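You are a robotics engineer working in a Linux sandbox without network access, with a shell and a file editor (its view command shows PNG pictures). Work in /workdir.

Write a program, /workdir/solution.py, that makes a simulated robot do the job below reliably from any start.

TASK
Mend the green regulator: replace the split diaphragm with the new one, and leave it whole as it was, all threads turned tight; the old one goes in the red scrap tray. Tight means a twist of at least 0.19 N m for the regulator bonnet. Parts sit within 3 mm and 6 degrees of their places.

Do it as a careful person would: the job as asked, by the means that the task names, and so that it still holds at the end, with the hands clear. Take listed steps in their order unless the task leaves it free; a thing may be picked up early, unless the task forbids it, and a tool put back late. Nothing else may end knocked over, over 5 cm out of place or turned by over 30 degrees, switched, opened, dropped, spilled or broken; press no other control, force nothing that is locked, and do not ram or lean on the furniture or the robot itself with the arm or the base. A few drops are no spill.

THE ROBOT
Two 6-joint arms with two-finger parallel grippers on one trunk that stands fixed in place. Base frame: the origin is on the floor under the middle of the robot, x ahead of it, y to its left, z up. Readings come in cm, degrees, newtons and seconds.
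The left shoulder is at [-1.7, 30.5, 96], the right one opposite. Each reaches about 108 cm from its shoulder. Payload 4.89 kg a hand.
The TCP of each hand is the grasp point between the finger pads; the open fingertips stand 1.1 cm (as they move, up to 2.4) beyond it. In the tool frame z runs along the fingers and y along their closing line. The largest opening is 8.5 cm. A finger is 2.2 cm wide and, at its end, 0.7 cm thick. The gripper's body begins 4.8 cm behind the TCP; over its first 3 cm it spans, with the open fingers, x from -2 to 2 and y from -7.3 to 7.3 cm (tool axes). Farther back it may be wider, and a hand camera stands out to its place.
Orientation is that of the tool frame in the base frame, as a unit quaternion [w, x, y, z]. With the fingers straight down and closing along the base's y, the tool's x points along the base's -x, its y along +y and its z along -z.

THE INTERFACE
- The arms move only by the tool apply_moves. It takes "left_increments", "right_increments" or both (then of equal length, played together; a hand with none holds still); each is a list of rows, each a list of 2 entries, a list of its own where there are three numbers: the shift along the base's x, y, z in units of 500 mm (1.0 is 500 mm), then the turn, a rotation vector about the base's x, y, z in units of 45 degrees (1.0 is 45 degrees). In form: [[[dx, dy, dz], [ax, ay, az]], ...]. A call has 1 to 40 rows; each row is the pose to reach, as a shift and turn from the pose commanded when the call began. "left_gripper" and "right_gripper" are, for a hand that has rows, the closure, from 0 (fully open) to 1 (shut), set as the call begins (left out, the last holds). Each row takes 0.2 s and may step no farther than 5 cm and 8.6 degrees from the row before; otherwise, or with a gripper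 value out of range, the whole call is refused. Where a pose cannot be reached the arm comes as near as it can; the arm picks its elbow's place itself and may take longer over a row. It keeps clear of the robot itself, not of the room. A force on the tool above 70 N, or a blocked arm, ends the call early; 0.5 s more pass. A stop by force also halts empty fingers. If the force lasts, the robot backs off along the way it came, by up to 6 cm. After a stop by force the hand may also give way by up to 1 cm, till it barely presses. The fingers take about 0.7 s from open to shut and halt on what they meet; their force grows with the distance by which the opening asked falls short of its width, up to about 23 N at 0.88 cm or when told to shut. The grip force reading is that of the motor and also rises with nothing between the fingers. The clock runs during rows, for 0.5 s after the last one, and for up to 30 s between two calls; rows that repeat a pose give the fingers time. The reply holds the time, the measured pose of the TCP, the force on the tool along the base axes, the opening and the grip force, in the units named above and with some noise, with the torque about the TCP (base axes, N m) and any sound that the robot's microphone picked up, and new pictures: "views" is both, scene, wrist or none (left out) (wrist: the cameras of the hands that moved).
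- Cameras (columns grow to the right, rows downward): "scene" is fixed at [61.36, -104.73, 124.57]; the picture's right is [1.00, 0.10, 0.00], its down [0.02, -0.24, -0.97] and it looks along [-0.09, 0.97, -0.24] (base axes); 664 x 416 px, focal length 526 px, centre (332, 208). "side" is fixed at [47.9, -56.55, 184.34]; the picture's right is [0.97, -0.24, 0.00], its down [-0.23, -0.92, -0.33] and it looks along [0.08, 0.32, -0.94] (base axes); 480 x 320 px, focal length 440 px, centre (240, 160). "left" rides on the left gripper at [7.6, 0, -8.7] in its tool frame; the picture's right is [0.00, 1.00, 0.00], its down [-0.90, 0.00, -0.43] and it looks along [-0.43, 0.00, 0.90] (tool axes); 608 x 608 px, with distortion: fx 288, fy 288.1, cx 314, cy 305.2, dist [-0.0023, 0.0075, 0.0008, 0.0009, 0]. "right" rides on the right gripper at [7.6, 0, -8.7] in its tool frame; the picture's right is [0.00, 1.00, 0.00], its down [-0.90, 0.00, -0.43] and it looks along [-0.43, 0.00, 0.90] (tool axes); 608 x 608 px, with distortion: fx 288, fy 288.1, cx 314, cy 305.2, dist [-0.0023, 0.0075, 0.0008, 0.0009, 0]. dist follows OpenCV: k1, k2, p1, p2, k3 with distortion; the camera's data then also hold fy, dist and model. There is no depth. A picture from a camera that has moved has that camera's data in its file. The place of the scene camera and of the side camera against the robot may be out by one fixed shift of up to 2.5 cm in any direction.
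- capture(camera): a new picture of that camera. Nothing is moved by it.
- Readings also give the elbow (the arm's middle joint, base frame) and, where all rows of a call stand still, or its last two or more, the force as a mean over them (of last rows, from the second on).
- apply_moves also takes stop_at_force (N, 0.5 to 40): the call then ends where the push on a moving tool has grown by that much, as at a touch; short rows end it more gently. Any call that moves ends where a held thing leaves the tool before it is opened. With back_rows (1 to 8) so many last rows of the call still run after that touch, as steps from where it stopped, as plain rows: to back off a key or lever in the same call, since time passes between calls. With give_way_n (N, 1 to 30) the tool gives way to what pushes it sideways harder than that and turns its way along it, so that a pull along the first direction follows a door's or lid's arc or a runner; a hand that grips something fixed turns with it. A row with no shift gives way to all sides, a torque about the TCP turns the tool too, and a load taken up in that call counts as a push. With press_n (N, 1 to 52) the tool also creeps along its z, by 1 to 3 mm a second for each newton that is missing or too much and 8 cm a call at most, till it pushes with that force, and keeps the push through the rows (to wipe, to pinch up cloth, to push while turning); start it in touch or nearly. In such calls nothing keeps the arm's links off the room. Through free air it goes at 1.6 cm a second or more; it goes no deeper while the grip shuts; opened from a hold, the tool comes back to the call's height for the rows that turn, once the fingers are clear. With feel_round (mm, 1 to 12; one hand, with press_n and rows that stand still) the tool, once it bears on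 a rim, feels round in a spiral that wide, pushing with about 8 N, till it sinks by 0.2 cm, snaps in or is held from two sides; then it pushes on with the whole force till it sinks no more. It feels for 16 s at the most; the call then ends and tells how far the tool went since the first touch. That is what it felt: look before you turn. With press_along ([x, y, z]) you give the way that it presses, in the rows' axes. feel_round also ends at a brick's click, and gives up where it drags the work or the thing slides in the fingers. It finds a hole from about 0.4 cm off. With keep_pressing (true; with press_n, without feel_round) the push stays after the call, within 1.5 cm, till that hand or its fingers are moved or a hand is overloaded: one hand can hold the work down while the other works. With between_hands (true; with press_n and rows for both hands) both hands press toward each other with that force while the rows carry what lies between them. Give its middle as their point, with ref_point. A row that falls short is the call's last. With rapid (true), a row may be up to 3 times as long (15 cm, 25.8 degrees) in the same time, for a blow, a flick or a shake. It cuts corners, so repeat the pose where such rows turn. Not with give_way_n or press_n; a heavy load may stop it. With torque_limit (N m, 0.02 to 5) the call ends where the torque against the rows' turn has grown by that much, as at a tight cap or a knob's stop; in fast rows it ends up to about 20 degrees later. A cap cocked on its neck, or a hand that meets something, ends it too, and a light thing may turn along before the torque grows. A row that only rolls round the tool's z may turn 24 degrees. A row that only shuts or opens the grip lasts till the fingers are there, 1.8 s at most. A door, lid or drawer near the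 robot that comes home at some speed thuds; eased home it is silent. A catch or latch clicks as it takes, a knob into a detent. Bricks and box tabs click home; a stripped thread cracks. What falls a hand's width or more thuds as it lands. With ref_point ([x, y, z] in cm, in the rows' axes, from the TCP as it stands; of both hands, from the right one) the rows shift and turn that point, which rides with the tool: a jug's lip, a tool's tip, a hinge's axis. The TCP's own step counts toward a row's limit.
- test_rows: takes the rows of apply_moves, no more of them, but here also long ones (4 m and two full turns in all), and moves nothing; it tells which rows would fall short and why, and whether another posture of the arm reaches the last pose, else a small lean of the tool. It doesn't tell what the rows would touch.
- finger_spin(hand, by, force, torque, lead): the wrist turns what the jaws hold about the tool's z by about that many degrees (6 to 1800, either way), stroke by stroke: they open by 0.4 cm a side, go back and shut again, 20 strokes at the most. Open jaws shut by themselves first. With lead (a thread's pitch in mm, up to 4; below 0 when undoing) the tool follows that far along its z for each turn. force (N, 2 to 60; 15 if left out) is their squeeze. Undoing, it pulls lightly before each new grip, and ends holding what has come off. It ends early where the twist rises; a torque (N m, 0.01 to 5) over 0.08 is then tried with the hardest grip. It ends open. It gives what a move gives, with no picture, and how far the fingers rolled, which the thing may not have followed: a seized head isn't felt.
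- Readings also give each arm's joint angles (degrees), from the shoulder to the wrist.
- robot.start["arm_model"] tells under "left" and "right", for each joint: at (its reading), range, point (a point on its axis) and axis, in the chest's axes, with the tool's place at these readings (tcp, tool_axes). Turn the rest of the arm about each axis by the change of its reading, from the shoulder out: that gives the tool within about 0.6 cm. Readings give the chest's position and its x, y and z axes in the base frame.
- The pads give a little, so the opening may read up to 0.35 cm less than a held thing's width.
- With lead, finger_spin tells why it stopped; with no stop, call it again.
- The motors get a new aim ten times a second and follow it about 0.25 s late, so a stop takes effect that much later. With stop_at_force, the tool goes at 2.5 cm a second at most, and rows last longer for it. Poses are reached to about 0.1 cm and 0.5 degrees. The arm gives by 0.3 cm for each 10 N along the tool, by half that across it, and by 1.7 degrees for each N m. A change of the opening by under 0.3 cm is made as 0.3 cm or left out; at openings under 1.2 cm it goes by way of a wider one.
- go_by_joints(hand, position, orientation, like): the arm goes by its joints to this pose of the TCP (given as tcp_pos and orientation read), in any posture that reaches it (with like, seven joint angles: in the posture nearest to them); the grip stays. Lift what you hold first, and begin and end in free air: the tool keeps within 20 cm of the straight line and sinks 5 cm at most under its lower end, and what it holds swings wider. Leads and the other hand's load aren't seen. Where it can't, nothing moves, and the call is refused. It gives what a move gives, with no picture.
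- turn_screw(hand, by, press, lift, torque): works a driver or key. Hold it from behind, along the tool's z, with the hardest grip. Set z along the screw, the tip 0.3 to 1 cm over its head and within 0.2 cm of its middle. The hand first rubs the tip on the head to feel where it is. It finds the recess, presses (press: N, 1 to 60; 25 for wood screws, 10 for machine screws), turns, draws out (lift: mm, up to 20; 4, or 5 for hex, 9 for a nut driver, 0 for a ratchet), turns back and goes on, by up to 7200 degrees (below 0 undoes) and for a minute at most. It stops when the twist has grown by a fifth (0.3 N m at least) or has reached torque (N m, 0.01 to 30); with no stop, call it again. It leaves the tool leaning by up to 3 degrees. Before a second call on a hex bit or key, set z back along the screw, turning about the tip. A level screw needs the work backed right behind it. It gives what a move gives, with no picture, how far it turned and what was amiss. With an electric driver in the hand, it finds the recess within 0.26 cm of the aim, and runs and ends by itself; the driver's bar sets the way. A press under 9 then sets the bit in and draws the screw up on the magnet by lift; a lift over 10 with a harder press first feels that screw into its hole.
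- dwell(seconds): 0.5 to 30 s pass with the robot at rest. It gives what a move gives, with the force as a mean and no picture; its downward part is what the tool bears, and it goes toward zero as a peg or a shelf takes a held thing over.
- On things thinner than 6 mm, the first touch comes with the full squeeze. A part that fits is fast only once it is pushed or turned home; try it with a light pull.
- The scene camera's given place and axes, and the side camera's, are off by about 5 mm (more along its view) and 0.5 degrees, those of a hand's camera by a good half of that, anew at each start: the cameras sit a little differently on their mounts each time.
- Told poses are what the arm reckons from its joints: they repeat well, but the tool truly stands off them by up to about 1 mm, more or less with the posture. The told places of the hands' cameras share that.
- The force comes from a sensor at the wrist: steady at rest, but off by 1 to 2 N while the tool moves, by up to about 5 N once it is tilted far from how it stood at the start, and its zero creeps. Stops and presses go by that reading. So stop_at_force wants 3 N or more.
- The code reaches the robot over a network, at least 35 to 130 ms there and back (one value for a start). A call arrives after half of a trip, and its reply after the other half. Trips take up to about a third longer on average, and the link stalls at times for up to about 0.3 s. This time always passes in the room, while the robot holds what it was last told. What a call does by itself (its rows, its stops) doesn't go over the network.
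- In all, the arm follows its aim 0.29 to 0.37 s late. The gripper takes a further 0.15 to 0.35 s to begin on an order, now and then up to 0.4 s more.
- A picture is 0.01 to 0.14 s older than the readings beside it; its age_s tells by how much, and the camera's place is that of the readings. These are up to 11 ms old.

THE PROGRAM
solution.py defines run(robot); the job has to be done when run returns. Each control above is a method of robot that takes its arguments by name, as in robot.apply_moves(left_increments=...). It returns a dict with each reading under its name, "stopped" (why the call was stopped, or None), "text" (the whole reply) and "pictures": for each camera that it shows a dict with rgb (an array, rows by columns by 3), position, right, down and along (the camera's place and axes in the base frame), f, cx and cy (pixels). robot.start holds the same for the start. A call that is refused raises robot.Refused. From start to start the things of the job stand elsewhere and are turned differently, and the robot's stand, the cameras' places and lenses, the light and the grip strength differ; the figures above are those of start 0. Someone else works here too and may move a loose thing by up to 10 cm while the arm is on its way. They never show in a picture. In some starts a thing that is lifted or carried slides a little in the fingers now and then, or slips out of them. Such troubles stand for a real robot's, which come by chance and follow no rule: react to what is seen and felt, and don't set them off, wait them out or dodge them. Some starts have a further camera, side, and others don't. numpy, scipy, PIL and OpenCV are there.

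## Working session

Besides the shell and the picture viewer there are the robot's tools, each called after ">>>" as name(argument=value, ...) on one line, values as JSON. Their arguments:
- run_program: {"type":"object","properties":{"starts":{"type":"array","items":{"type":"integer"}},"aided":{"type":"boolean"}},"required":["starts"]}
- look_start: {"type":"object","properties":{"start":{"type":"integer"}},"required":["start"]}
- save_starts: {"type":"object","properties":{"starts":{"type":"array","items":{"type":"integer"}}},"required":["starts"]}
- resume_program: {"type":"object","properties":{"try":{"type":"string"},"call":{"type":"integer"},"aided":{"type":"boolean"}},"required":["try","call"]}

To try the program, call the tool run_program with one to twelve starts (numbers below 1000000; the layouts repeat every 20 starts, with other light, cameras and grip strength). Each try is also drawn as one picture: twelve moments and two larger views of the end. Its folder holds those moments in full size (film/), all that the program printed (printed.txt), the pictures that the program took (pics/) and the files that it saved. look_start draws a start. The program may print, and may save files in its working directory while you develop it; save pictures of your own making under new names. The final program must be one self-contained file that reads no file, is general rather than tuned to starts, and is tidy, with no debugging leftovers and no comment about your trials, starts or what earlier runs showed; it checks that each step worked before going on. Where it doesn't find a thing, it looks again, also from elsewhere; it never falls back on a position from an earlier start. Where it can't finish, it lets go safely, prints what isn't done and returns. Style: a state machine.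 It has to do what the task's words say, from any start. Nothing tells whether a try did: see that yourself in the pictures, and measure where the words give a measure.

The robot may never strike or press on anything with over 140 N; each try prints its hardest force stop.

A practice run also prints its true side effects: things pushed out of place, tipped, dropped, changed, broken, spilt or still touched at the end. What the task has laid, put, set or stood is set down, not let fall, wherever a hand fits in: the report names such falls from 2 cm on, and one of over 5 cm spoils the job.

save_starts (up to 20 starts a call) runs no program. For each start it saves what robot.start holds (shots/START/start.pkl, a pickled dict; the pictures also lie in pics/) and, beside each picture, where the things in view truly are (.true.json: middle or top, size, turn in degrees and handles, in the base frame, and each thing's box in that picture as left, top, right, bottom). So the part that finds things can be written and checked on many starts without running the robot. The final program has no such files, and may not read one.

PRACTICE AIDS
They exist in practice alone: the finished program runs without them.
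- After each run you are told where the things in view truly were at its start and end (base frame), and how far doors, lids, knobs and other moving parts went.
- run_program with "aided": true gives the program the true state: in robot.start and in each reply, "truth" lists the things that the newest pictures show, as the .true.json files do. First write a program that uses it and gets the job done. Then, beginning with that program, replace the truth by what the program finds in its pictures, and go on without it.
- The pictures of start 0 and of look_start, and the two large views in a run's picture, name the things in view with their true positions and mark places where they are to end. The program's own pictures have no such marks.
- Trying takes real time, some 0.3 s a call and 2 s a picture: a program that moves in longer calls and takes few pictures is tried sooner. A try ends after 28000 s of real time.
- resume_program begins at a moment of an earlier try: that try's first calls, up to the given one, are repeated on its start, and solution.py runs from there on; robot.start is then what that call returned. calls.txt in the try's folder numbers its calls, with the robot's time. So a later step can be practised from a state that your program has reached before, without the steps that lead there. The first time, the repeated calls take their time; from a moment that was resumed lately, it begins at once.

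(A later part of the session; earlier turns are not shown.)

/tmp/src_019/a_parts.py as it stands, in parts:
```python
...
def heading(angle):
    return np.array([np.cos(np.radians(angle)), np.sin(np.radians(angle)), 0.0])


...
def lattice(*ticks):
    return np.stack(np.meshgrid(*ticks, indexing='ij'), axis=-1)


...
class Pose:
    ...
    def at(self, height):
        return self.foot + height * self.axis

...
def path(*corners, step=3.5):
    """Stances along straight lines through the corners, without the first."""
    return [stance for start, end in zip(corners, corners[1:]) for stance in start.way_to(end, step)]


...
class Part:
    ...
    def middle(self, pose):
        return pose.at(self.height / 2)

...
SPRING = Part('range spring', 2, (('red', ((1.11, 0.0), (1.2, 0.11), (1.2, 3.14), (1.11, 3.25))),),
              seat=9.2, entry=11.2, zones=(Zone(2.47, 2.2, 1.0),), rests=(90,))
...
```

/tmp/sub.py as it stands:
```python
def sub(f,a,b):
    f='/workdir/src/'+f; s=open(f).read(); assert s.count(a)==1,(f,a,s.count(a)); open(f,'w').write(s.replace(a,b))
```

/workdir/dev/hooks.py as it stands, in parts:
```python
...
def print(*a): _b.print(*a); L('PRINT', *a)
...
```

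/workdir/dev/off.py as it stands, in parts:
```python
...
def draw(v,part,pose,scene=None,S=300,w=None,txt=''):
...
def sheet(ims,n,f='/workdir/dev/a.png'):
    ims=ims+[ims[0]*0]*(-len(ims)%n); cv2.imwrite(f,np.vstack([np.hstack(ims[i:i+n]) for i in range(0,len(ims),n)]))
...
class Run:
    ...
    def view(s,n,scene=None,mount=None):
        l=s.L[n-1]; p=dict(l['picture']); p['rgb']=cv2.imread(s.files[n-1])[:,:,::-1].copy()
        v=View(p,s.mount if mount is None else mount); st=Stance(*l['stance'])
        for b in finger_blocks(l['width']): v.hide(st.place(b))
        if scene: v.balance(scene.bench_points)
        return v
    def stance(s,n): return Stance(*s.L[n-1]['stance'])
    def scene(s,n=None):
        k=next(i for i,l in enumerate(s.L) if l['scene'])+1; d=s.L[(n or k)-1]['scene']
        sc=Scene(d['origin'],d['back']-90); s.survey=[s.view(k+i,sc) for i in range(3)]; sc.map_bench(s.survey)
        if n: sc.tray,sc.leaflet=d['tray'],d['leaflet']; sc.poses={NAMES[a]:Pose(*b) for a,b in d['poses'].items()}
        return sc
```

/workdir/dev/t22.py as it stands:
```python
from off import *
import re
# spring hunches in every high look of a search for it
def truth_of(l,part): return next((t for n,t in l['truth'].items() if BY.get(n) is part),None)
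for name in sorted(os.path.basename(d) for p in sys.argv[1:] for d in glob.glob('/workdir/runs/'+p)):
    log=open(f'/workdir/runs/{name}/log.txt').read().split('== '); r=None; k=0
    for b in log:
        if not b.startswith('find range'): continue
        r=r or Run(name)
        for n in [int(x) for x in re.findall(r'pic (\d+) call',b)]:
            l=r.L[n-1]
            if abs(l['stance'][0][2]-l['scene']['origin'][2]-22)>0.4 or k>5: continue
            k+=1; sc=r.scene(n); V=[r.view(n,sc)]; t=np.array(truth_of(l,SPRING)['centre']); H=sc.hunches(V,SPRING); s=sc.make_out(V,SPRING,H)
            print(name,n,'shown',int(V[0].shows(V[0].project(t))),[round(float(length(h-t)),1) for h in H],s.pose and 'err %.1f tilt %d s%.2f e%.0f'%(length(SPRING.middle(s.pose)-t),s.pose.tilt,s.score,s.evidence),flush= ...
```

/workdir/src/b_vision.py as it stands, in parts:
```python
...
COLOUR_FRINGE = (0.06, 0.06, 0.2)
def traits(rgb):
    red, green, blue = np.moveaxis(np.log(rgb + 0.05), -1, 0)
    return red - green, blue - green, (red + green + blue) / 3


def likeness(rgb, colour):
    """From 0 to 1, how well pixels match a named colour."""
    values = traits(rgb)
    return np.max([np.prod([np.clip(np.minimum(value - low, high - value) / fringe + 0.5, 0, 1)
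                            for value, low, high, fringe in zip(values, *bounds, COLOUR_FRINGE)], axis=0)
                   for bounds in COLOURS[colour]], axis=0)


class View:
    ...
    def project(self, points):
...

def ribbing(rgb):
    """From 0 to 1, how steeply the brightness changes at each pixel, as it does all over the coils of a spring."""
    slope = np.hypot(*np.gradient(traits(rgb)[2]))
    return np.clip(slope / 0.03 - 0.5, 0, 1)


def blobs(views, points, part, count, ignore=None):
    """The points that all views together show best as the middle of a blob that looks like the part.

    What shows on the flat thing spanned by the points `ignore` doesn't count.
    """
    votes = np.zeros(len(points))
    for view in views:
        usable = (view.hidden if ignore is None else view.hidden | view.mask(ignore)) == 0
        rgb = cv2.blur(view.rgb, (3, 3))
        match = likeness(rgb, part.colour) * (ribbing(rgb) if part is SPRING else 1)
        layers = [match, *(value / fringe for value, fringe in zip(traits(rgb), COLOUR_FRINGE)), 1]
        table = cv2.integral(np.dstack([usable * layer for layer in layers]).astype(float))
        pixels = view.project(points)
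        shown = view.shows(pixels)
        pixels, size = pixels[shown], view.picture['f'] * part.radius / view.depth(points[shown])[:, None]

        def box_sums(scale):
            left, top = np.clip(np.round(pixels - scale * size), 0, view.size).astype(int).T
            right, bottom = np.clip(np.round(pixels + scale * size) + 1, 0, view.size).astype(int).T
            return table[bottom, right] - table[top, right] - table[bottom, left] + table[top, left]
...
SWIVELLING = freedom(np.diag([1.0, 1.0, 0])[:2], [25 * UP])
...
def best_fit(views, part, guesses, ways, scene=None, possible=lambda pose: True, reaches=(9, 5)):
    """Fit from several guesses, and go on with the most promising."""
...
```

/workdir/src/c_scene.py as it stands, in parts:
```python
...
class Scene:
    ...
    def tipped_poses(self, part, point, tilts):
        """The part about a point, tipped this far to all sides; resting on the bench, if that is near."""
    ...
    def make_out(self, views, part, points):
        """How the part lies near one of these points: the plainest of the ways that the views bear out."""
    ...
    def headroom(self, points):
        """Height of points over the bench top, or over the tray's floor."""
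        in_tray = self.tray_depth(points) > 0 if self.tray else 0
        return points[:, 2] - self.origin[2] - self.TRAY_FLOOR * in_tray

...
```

```bash
cd /workdir/dev; cat > t18.py <<'E'
from off import *
r=Run('020_start46'); sc=r.scene(33); part=SPRING; t=np.array([78.5,-40.2,91.6]); ims=[]
for ns in ((33,34,35),(41,42,43),(45,46,47)):
    V=[r.view(n,sc) for n in ns]; print([r.stance(n).position for n in ns][0])
    for off_ in ((1.1,0.5,0),(-1.5,1,0.5)):
        nearby=t+off_+lattice(*[np.arange(-3,3.1,0.3)]*3).reshape(-1,3)
        pts=blobs(V,nearby[sc.headroom(nearby)>0],part,1)+[t+off_]
        s=sc.make_out(V,part,pts); print(pts[0]-t,part.middle(s.pose)-t,s.pose.axis,round(s.score,2),round(s.evidence))
    ims+=[draw(v,part,s.pose,sc,S=260) for v in V]
sheet(ims,3)
E
python t18.py
```

```text
[ 88.93 -38.26  98.47]Traceback (most recent call last):
  File "/workdir/dev/t18.py", line 8, in <module>
    s=sc.make_out(V,part,pts); print(pts[0]-t,part.middle(s.pose)-t,s.pose.axis,round(s.score,2),round(s.evidence))
                                              ~~~~~~~~~~~^^^^^^^^
  File "<string>", line 220, in middle
AttributeError: 'NoneType' object has no attribute 'at'
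```

View /workdir/dev/a.png

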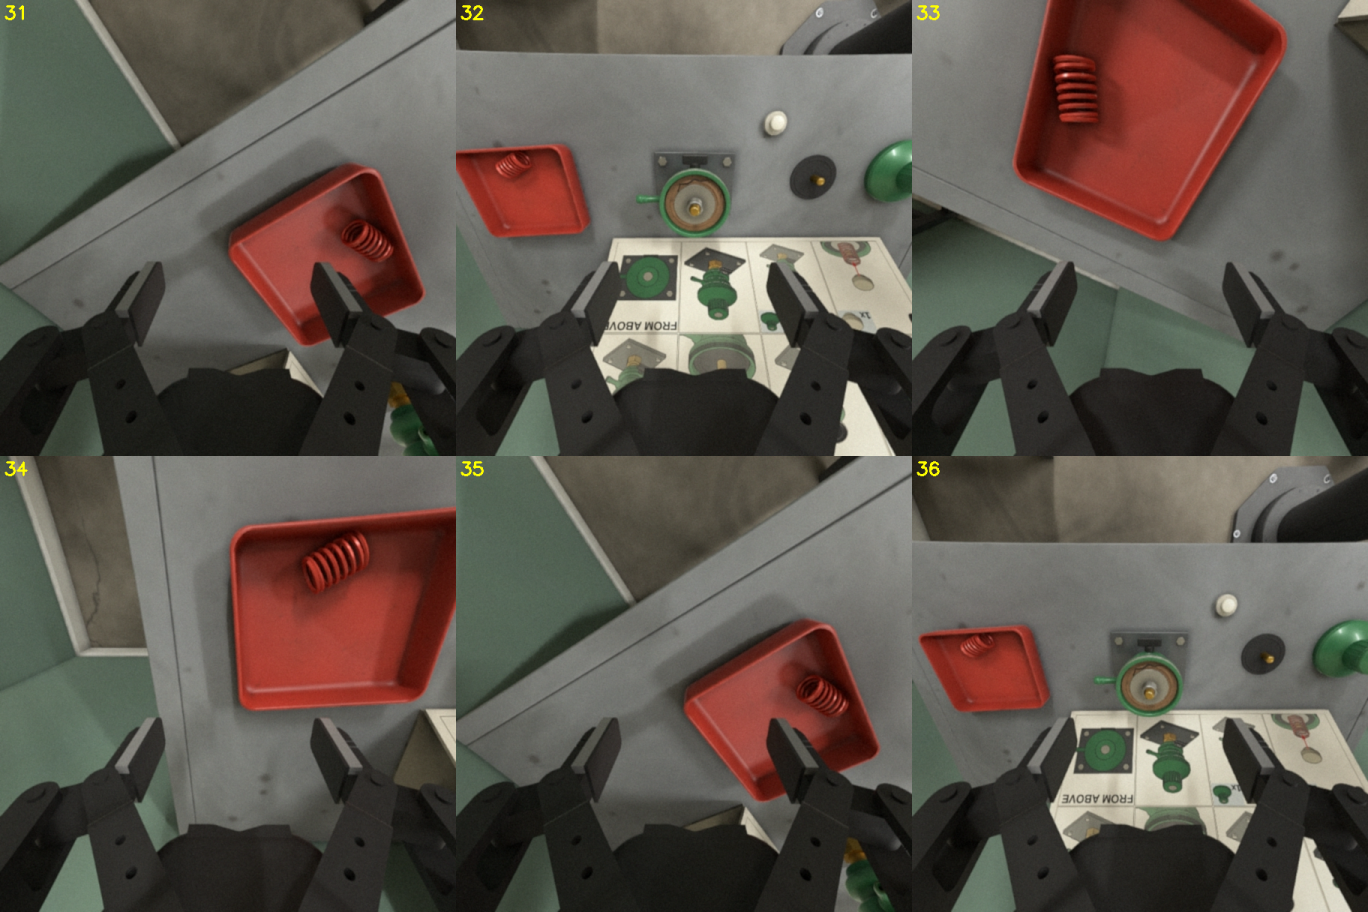

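```bash
cd /workdir/dev; cat > t18.py <<'E'
from off import *
r=Run('020_start46'); sc=r.scene(33); part=SPRING; t=np.array([78.5,-40.2,91.6]); ims=[]
for ns in ((33,34,35),(41,42,43),(45,46,47)):
    V=[r.view(n,sc) for n in ns]; print([r.stance(n).position for n in ns][0])
    nearby=t+(1.1,.5,0)+lattice(*[np.arange(-3,3.1,0.3)]*3).reshape(-1,3)
    pts=blobs(V,nearby[sc.headroom(nearby)>0],part,1)
    for p in (pts[0],t):
        s=best_fit(V,part,sc.tipped_poses(part,p,(90,)),SWIVELLING,sc); print(p-t,part.middle(s.pose)-t,s.pose.axis,round(s.score,2),round(s.evidence))
    ims+=[draw(v,part,s.pose,sc,S=300) for v in V]
sheet(ims,3)
E
python t18.py
```

```text
[ 88.93 -38.26  98.47]
[-1.3 -0.4  1.2] [-1.07 -0.24  0.03] [0.57 0.82 0.  ] 0.43 13
[0. 0. 0.] [-0.04  0.04  0.03] [-0.96  0.29  0.  ] 0.67 193
[ 71.73 -34.19 101.08]
[-1.6  0.2  0.6] [-1.31  0.23  0.03] [0.63 0.78 0.  ] 0.49 30
[0. 0. 0.] [ 0.03 -0.02  0.03] [ 0.96 -0.29  0.  ] 0.69 137
[ 77.39 -40.75 100.28]
[-0.7 -1.   2.1] [-0.38 -0.92  0.03] [-0.67  0.74  0.  ] 0.51 34
[0. 0. 0.] [-0.02  0.02  0.03] [ 0.96 -0.27  0.  ] 0.64 104
```

View /workdir/dev/a.png

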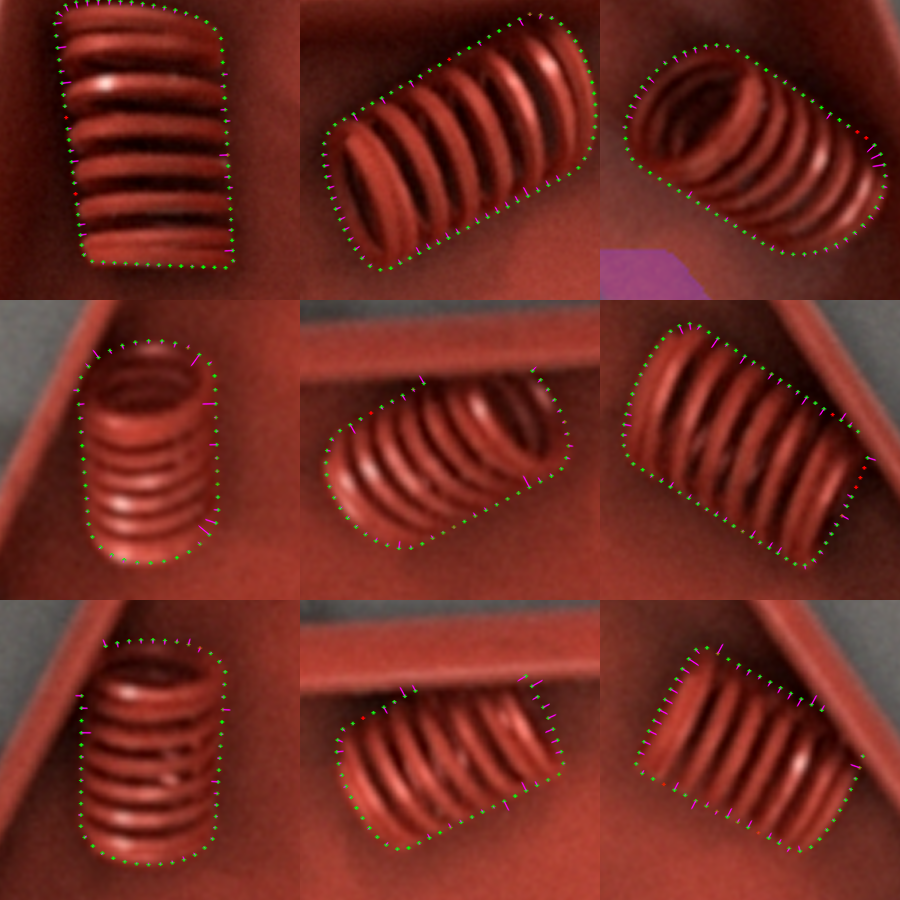

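```bash
cd /workdir; python - <<'E'
import sys; sys.path.insert(0,'/tmp')
from sub import sub
sub('b_vision.py','''def ribbing(rgb):
    """From 0 to 1, how steeply the brightness changes at each pixel, as it does all over the coils of a spring."""
    slope = np.hypot(*np.gradient(traits(rgb)[2]))
    return np.clip(slope / 0.03 - 0.5, 0, 1)
''','''def ribbing(rgb, colour):
    """From 0 to 1, how steeply the brightness changes within an area of this colour, as over a spring's coils."""
    slope = np.hypot(*np.gradient(traits(rgb)[2]))
    return cv2.erode(likeness(rgb, colour), np.ones((3, 3))) * np.clip(slope / 0.04 - 0.5, 0, 1)
''')
sub('b_vision.py','''        match = likeness(rgb, part.colour) * (ribbing(rgb) if part is SPRING else 1)
        layers = [match, *(value / fringe for value, fringe in zip(traits(rgb), COLOUR_FRINGE)), 1]
''','''        if part is SPRING:      # its colour alone doesn't tell it from the tray
            match = ribbing(rgb, part.colour)
            layers = [match, 20 * match, 1]
        else:
            shades = [value / fringe for value, fringe in zip(traits(rgb), COLOUR_FRINGE)]
            layers = [likeness(rgb, part.colour), *shades, 1]
''')
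E
cd dev; python t18.py;  python t22.py '020*' '018_start4[0124]' '019_start55' 016_start39 2>&1 | cut -c1-130
```

```text
[ 88.93 -38.26  98.47]
[-1.3  0.8 -0.6] [-1.4   0.82  0.03] [ 0.82 -0.57  0.  ] 0.35 -40
[0. 0. 0.] [-0.04  0.04  0.03] [-0.96  0.29  0.  ] 0.67 193
[ 71.73 -34.19 101.08]
[ 0.8 -0.4  0.3] [ 0.46 -0.28  0.04] [-0.99  0.14  0.  ] 0.46 28
[0. 0. 0.] [ 0.03 -0.02  0.03] [ 0.96 -0.29  0.  ] 0.69 137
[ 77.39 -40.75 100.28]
[-0.4 -0.7  1.5] [-0.17 -0.58  0.03] [0.48 0.88 0.  ] 0.58 62
[0. 0. 0.] [-0.02  0.02  0.03] [ 0.96 -0.27  0.  ] 0.64 104
016_start39 42 shown 1 [0.5, 24.8, 24.4, 24.3] err 0.1 tilt 90 s0.71 e35
018_start40 56 shown 1 [0.5, 36.6, 49.7, 49.5] err 0.1 tilt 90 s0.74 e38
018_start41 24 shown 1 [0.9, 46.5, 52.7, 48.5] err 0.2 tilt 0 s0.84 e52
018_start42 24 shown 1 [1.6, 10.7, 1.1, 24.9] err 0.2 tilt 0 s0.97 e72
018_start42 47 shown 1 [14.7, 1.2, 8.8, 12.8] err 2.1 tilt 173 s0.54 e12
018_start42 132 shown 1 [0.2, 9.2, 18.4, 7.2] err 0.2 tilt 0 s0.96 e50
018_start44 25 shown 1 [0.5, 35.9, 32.5, 21.7] err 0.0 tilt 0 s0.87 e46
018_start44 74 shown 1 [12.9, 0.8, 11.5, 18.2] err 0.3 tilt 123 s0.94 e33
018_start44 78 shown 1 [12.9, 0.8, 18.2, 11.5] err 0.6 tilt 126 s0.94 e33
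018_start44 82 shown 1 [12.2, 27.9, 26.3, 18.0] err 24.8 tilt 98 s0.50 e16
018_start44 86 shown 1 [0.8, 12.9, 18.2, 11.3] err 1.3 tilt 103 s0.94 e33
018_start44 90 shown 1 [11.8, 17.8, 17.1, 26.9] err 26.0 tilt 157 s0.62 e29
019_start55 40 shown 1 [0.1, 25.1, 12.8, 14.2] err 0.1 tilt 0 s0.98 e53
020_start40 27 shown 1 [0.7, 21.7, 32.7, 32.9] err 0.0 tilt 90 s0.68 e21
020_start42 24 shown 1 [2.2, 0.8, 10.7, 24.9] err 0.3 tilt 0 s0.97 e73
020_start42 51 shown 1 [1.4, 14.9, 3.8, 8.6] err 3.8 tilt 20 s0.64 e22
020_start42 123 shown 1 [0.4, 1.8, 2.2] err 0.2 tilt 90 s0.75 e38
020_start42 130 shown 1 [] None
020_start42 131 shown 1 [] None
020_start42 132 shown 0 [51.2, 57.3, 51.9, 53.2] err 52.5 tilt 90 s0.47 e5
020_start46 28 shown 1 [2.0, 4.9, 1.3, 6.1] err 1.1 tilt 90 s0.62 e20
020_start46 32 shown 1 [4.6, 2.0, 1.7, 10.6] err 1.9 tilt 0 s0.54 e18
020_start46 36 shown 1 [1.2, 2.3, 4.9, 6.9] err 4.4 tilt 133 s0.72 e48
020_start46 40 shown 0 [10.7, 23.0, 10.3, 8.0] err 10.7 tilt 94 s0.54 e12
020_start46 44 shown 1 [0.7, 1.7, 11.4, 5.7] err 1.2 tilt 33 s0.75 e29
020_start46 48 shown 0 [] None
020_start47 24 shown 1 [0.9, 1.3, 8.1, 17.3] err 0.1 tilt 90 s0.90 e72
020_start60 32 shown 1 [0.4, 23.6, 34.7, 25.2] err 0.0 tilt 0 s0.82 e41
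020_start61 24 shown 1 [1.4, 24.4, 30.8, 28.1] err 0.1 tilt 0 s0.99 e75
020_start61 87 shown 1 [0.5, 1.9, 2.2] err 0.0 tilt 90 s0.79 e48
020_start62 24 shown 1 [0.2, 12.8, 15.3, 17.9] err 0.1 tilt 0 s0.95 e55
020_start64 24 shown 0 [1.2, 48.3, 48.5, 36.1] err 0.1 tilt 0 s0.73 e32
```

```bash
cd /workdir/dev; cat > t23.py <<'E'
from off import *
r=Run('020_start46'); sc=r.scene(33); t=np.array([78.5,-40.2,91.6]); ims=[]
def rib2(rgb,colour):
    slope=np.hypot(*np.gradient(traits(rgb)[2]))
    steep=np.clip(slope/0.03-0.5,0,1)*likeness(cv2.blur(rgb,(5,5)),colour)
    return cv2.morphologyEx(cv2.morphologyEx(steep,cv2.MORPH_CLOSE,np.ones((4,4))),cv2.MORPH_OPEN,np.ones((9,9)))
for n in (33,34,42,46,28):
    v=r.view(n,sc); rgb=cv2.blur(v.rgb,(3,3)); c=np.int32(v.project(t)); 
    for im in (v.picture['rgb'][:,:,::-1],np.uint8(255*ribbing(rgb,'red'))[...,None].repeat(3,2),np.uint8(255*rib2(rgb,'red'))[...,None].repeat(3,2)):
        ims.append(cv2.getRectSubPix(np.ascontiguousarray(im),(200,200),tuple(map(float,c))))
sheet([ims[3*i+k] for k in range(3) for i in range(5)],5)
E
python t23.py
```

```text
(no output)
```

View /workdir/dev/a.png

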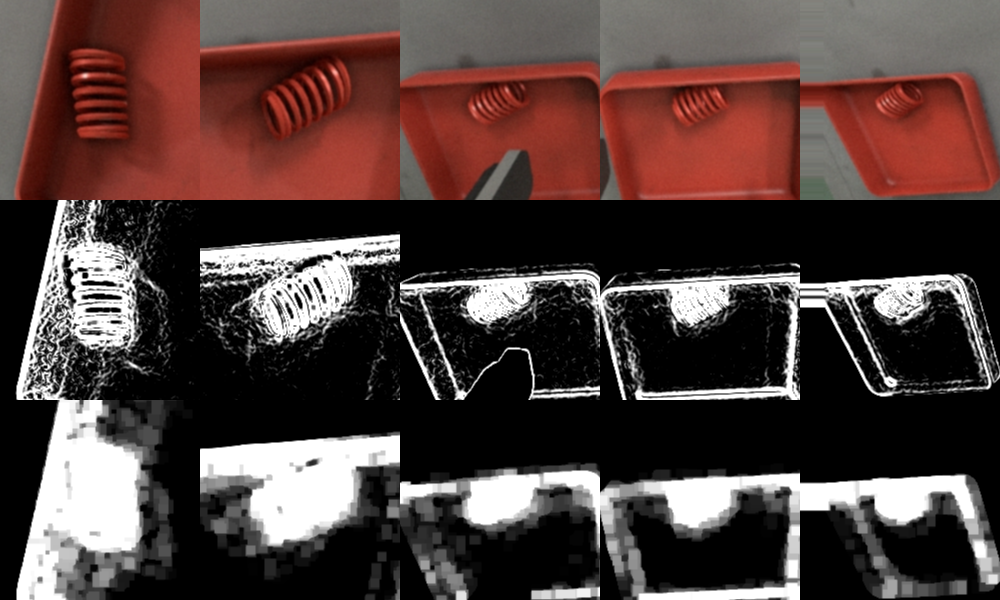

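```bash
cd /workdir; python - <<'E'
import sys; sys.path.insert(0,'/tmp')
from sub import sub
sub('b_vision.py',"np.clip(slope / 0.04 - 0.5, 0, 1)","np.clip(slope / 0.05 - 0.7, 0, 1)")
E
cd dev; cat > t18.py <<'E'
from off import *
r=Run('020_start46'); sc=r.scene(33); part=SPRING; t=np.array([78.5,-40.2,91.6]); ims=[]
for ns in ((33,34,35),(41,42,43),(45,46,47),(29,30,31)):
    V=[r.view(n,sc) for n in ns]
    nearby=t+(1.1,.5,0)+lattice(*[np.arange(-3,3.1,0.3)]*3).reshape(-1,3); h=sc.headroom(nearby)
    for sel in (h>0,h>0.6):
        p=blobs(V,nearby[sel],part,1)[0]; t0=time.time()
        s=sc.make_out(V,part,[p]); print(p-t,s.pose and (part.middle(s.pose)-t,s.pose.axis),round(s.score,2),end=' | ')
        s=sc.make_out(V,part,[p+0.8*heading(a) for a in range(0,360,60)]); print(s.pose and (part.middle(s.pose)-t,s.pose.axis),round(s.score,2),round(time.time()-t0)); break
E
python t18.py;  python t22.py '020*' '018_start4[0124]' '019_start55' 016_start39 2>&1 | cut -c1-130 | grep -v "err 0\.[0-3]"
```

```text
[-1.   0.5  0. ] (array([-0.89,  0.24,  0.03]), array([0.47, 0.88, 0.  ])) 0.47 | (array([-0.08,  0.3 ,  0.03]), array([ 0.88, -0.47,  0.  ])) 0.5 9
[ 0.5 -0.4  0.3] (array([ 0.  , -0.1 ,  0.04]), array([-0.98,  0.19,  0.  ])) 0.6 | (array([0.11, 0.11, 0.03]), array([ 0.87, -0.5 ,  0.  ])) 0.52 8
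[-0.1 -0.4  0.9] (array([-0.13, -0.47,  0.23]), array([-0.18, -0.98, -0.06])) 0.6 | (array([0.04, 0.04, 0.03]), array([-0.86,  0.51,  0.  ])) 0.53 7
[-1.   0.5  0. ] (array([-0.95,  0.41,  0.13]), array([ 0.9 , -0.37, -0.24])) 0.43 | (array([-0.02,  0.32,  0.03]), array([-0.86,  0.51,  0.  ])) 0.49 8
018_start42 47 shown 1 [1.2, 14.7, 8.8, 2.7] err 3.0 tilt 156 s0.73 e31
018_start44 78 shown 1 [12.9, 0.8, 11.5, 12.6] err 0.6 tilt 126 s0.94 e33
018_start44 82 shown 1 [27.9, 12.4, 26.3, 18.0] err 24.8 tilt 98 s0.50 e16
018_start44 86 shown 1 [0.8, 12.9, 18.2, 11.3] err 1.3 tilt 103 s0.94 e33
018_start44 90 shown 1 [16.8, 17.8, 11.8, 27.2] err 12.3 tilt 139 s0.63 e20
020_start42 51 shown 1 [0.5, 3.8, 16.0, 14.1] err 3.8 tilt 20 s0.64 e22
020_start42 130 shown 1 [] None
020_start42 131 shown 1 [] None
020_start42 132 shown 0 [51.2, 55.2, 53.2, 57.3] err 54.7 tilt 90 s0.46 e7
020_start46 28 shown 1 [2.0, 1.7, 5.3, 1.3] err 2.1 tilt 90 s0.57 e22
020_start46 36 shown 1 [1.4, 1.2, 6.9, 4.9] err 4.4 tilt 133 s0.72 e48
020_start46 40 shown 0 [] None
020_start46 44 shown 1 [0.7, 1.7, 5.7, 10.7] err 1.2 tilt 33 s0.75 e29
020_start46 48 shown 0 [] None
```

```bash
cd /workdir/dev; cat > t18.py <<'E'
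from off import *
r=Run('020_start46'); sc=r.scene(33); part=SPRING; t=np.array([78.5,-40.2,91.6]); ims=[]
for ns in ((33,34,35),(41,42,43),(45,46,47),(29,30,31)):
    V=[r.view(n,sc) for n in ns]
    nearby=t+(1.1,.5,0)+lattice(*[np.arange(-3,3.1,0.3)]*3).reshape(-1,3); h=sc.headroom(nearby)
    p=blobs(V,nearby[h>0],part,1)[0]; t0=time.time()
    for spread in (0.8,0.3):
        s=sc.make_out(V,part,[p]+[p+spread*heading(a) for a in range(0,360,72)]); p=s.pose.at(part.core)
        print(s.pose and (part.middle(s.pose)-t,s.pose.axis),round(s.score,2),round(time.time()-t0),end=' | ')
    print()
E
python t18.py | sed 's/array//g'
```

```text
(([-0.08,  0.3 ,  0.03]), ([ 0.88, -0.47,  0.  ])) 0.5 10 | (([-0.07,  0.04,  0.01]), ([-0.95,  0.29,  0.07])) 0.72 18 | 
(([-0.03, -0.73,  0.03]), ([-0.5 , -0.86,  0.  ])) 0.59 6 | (([-0.07, -0.73,  0.03]), ([0.52, 0.85, 0.  ])) 0.61 13 | 
(([0.03, 0.07, 0.03]), ([-0.9 ,  0.43,  0.  ])) 0.54 9 | (([-0.04,  0.02,  0.07]), ([-0.97,  0.26,  0.05])) 0.69 18 | 
(([-0.79, -0.42,  0.05]), ([0.14, 0.98, 0.1 ])) 0.54 10 | (([-0.8 , -0.46,  0.04]), ([-0.1, -1. ,  0. ])) 0.53 20 | 
```

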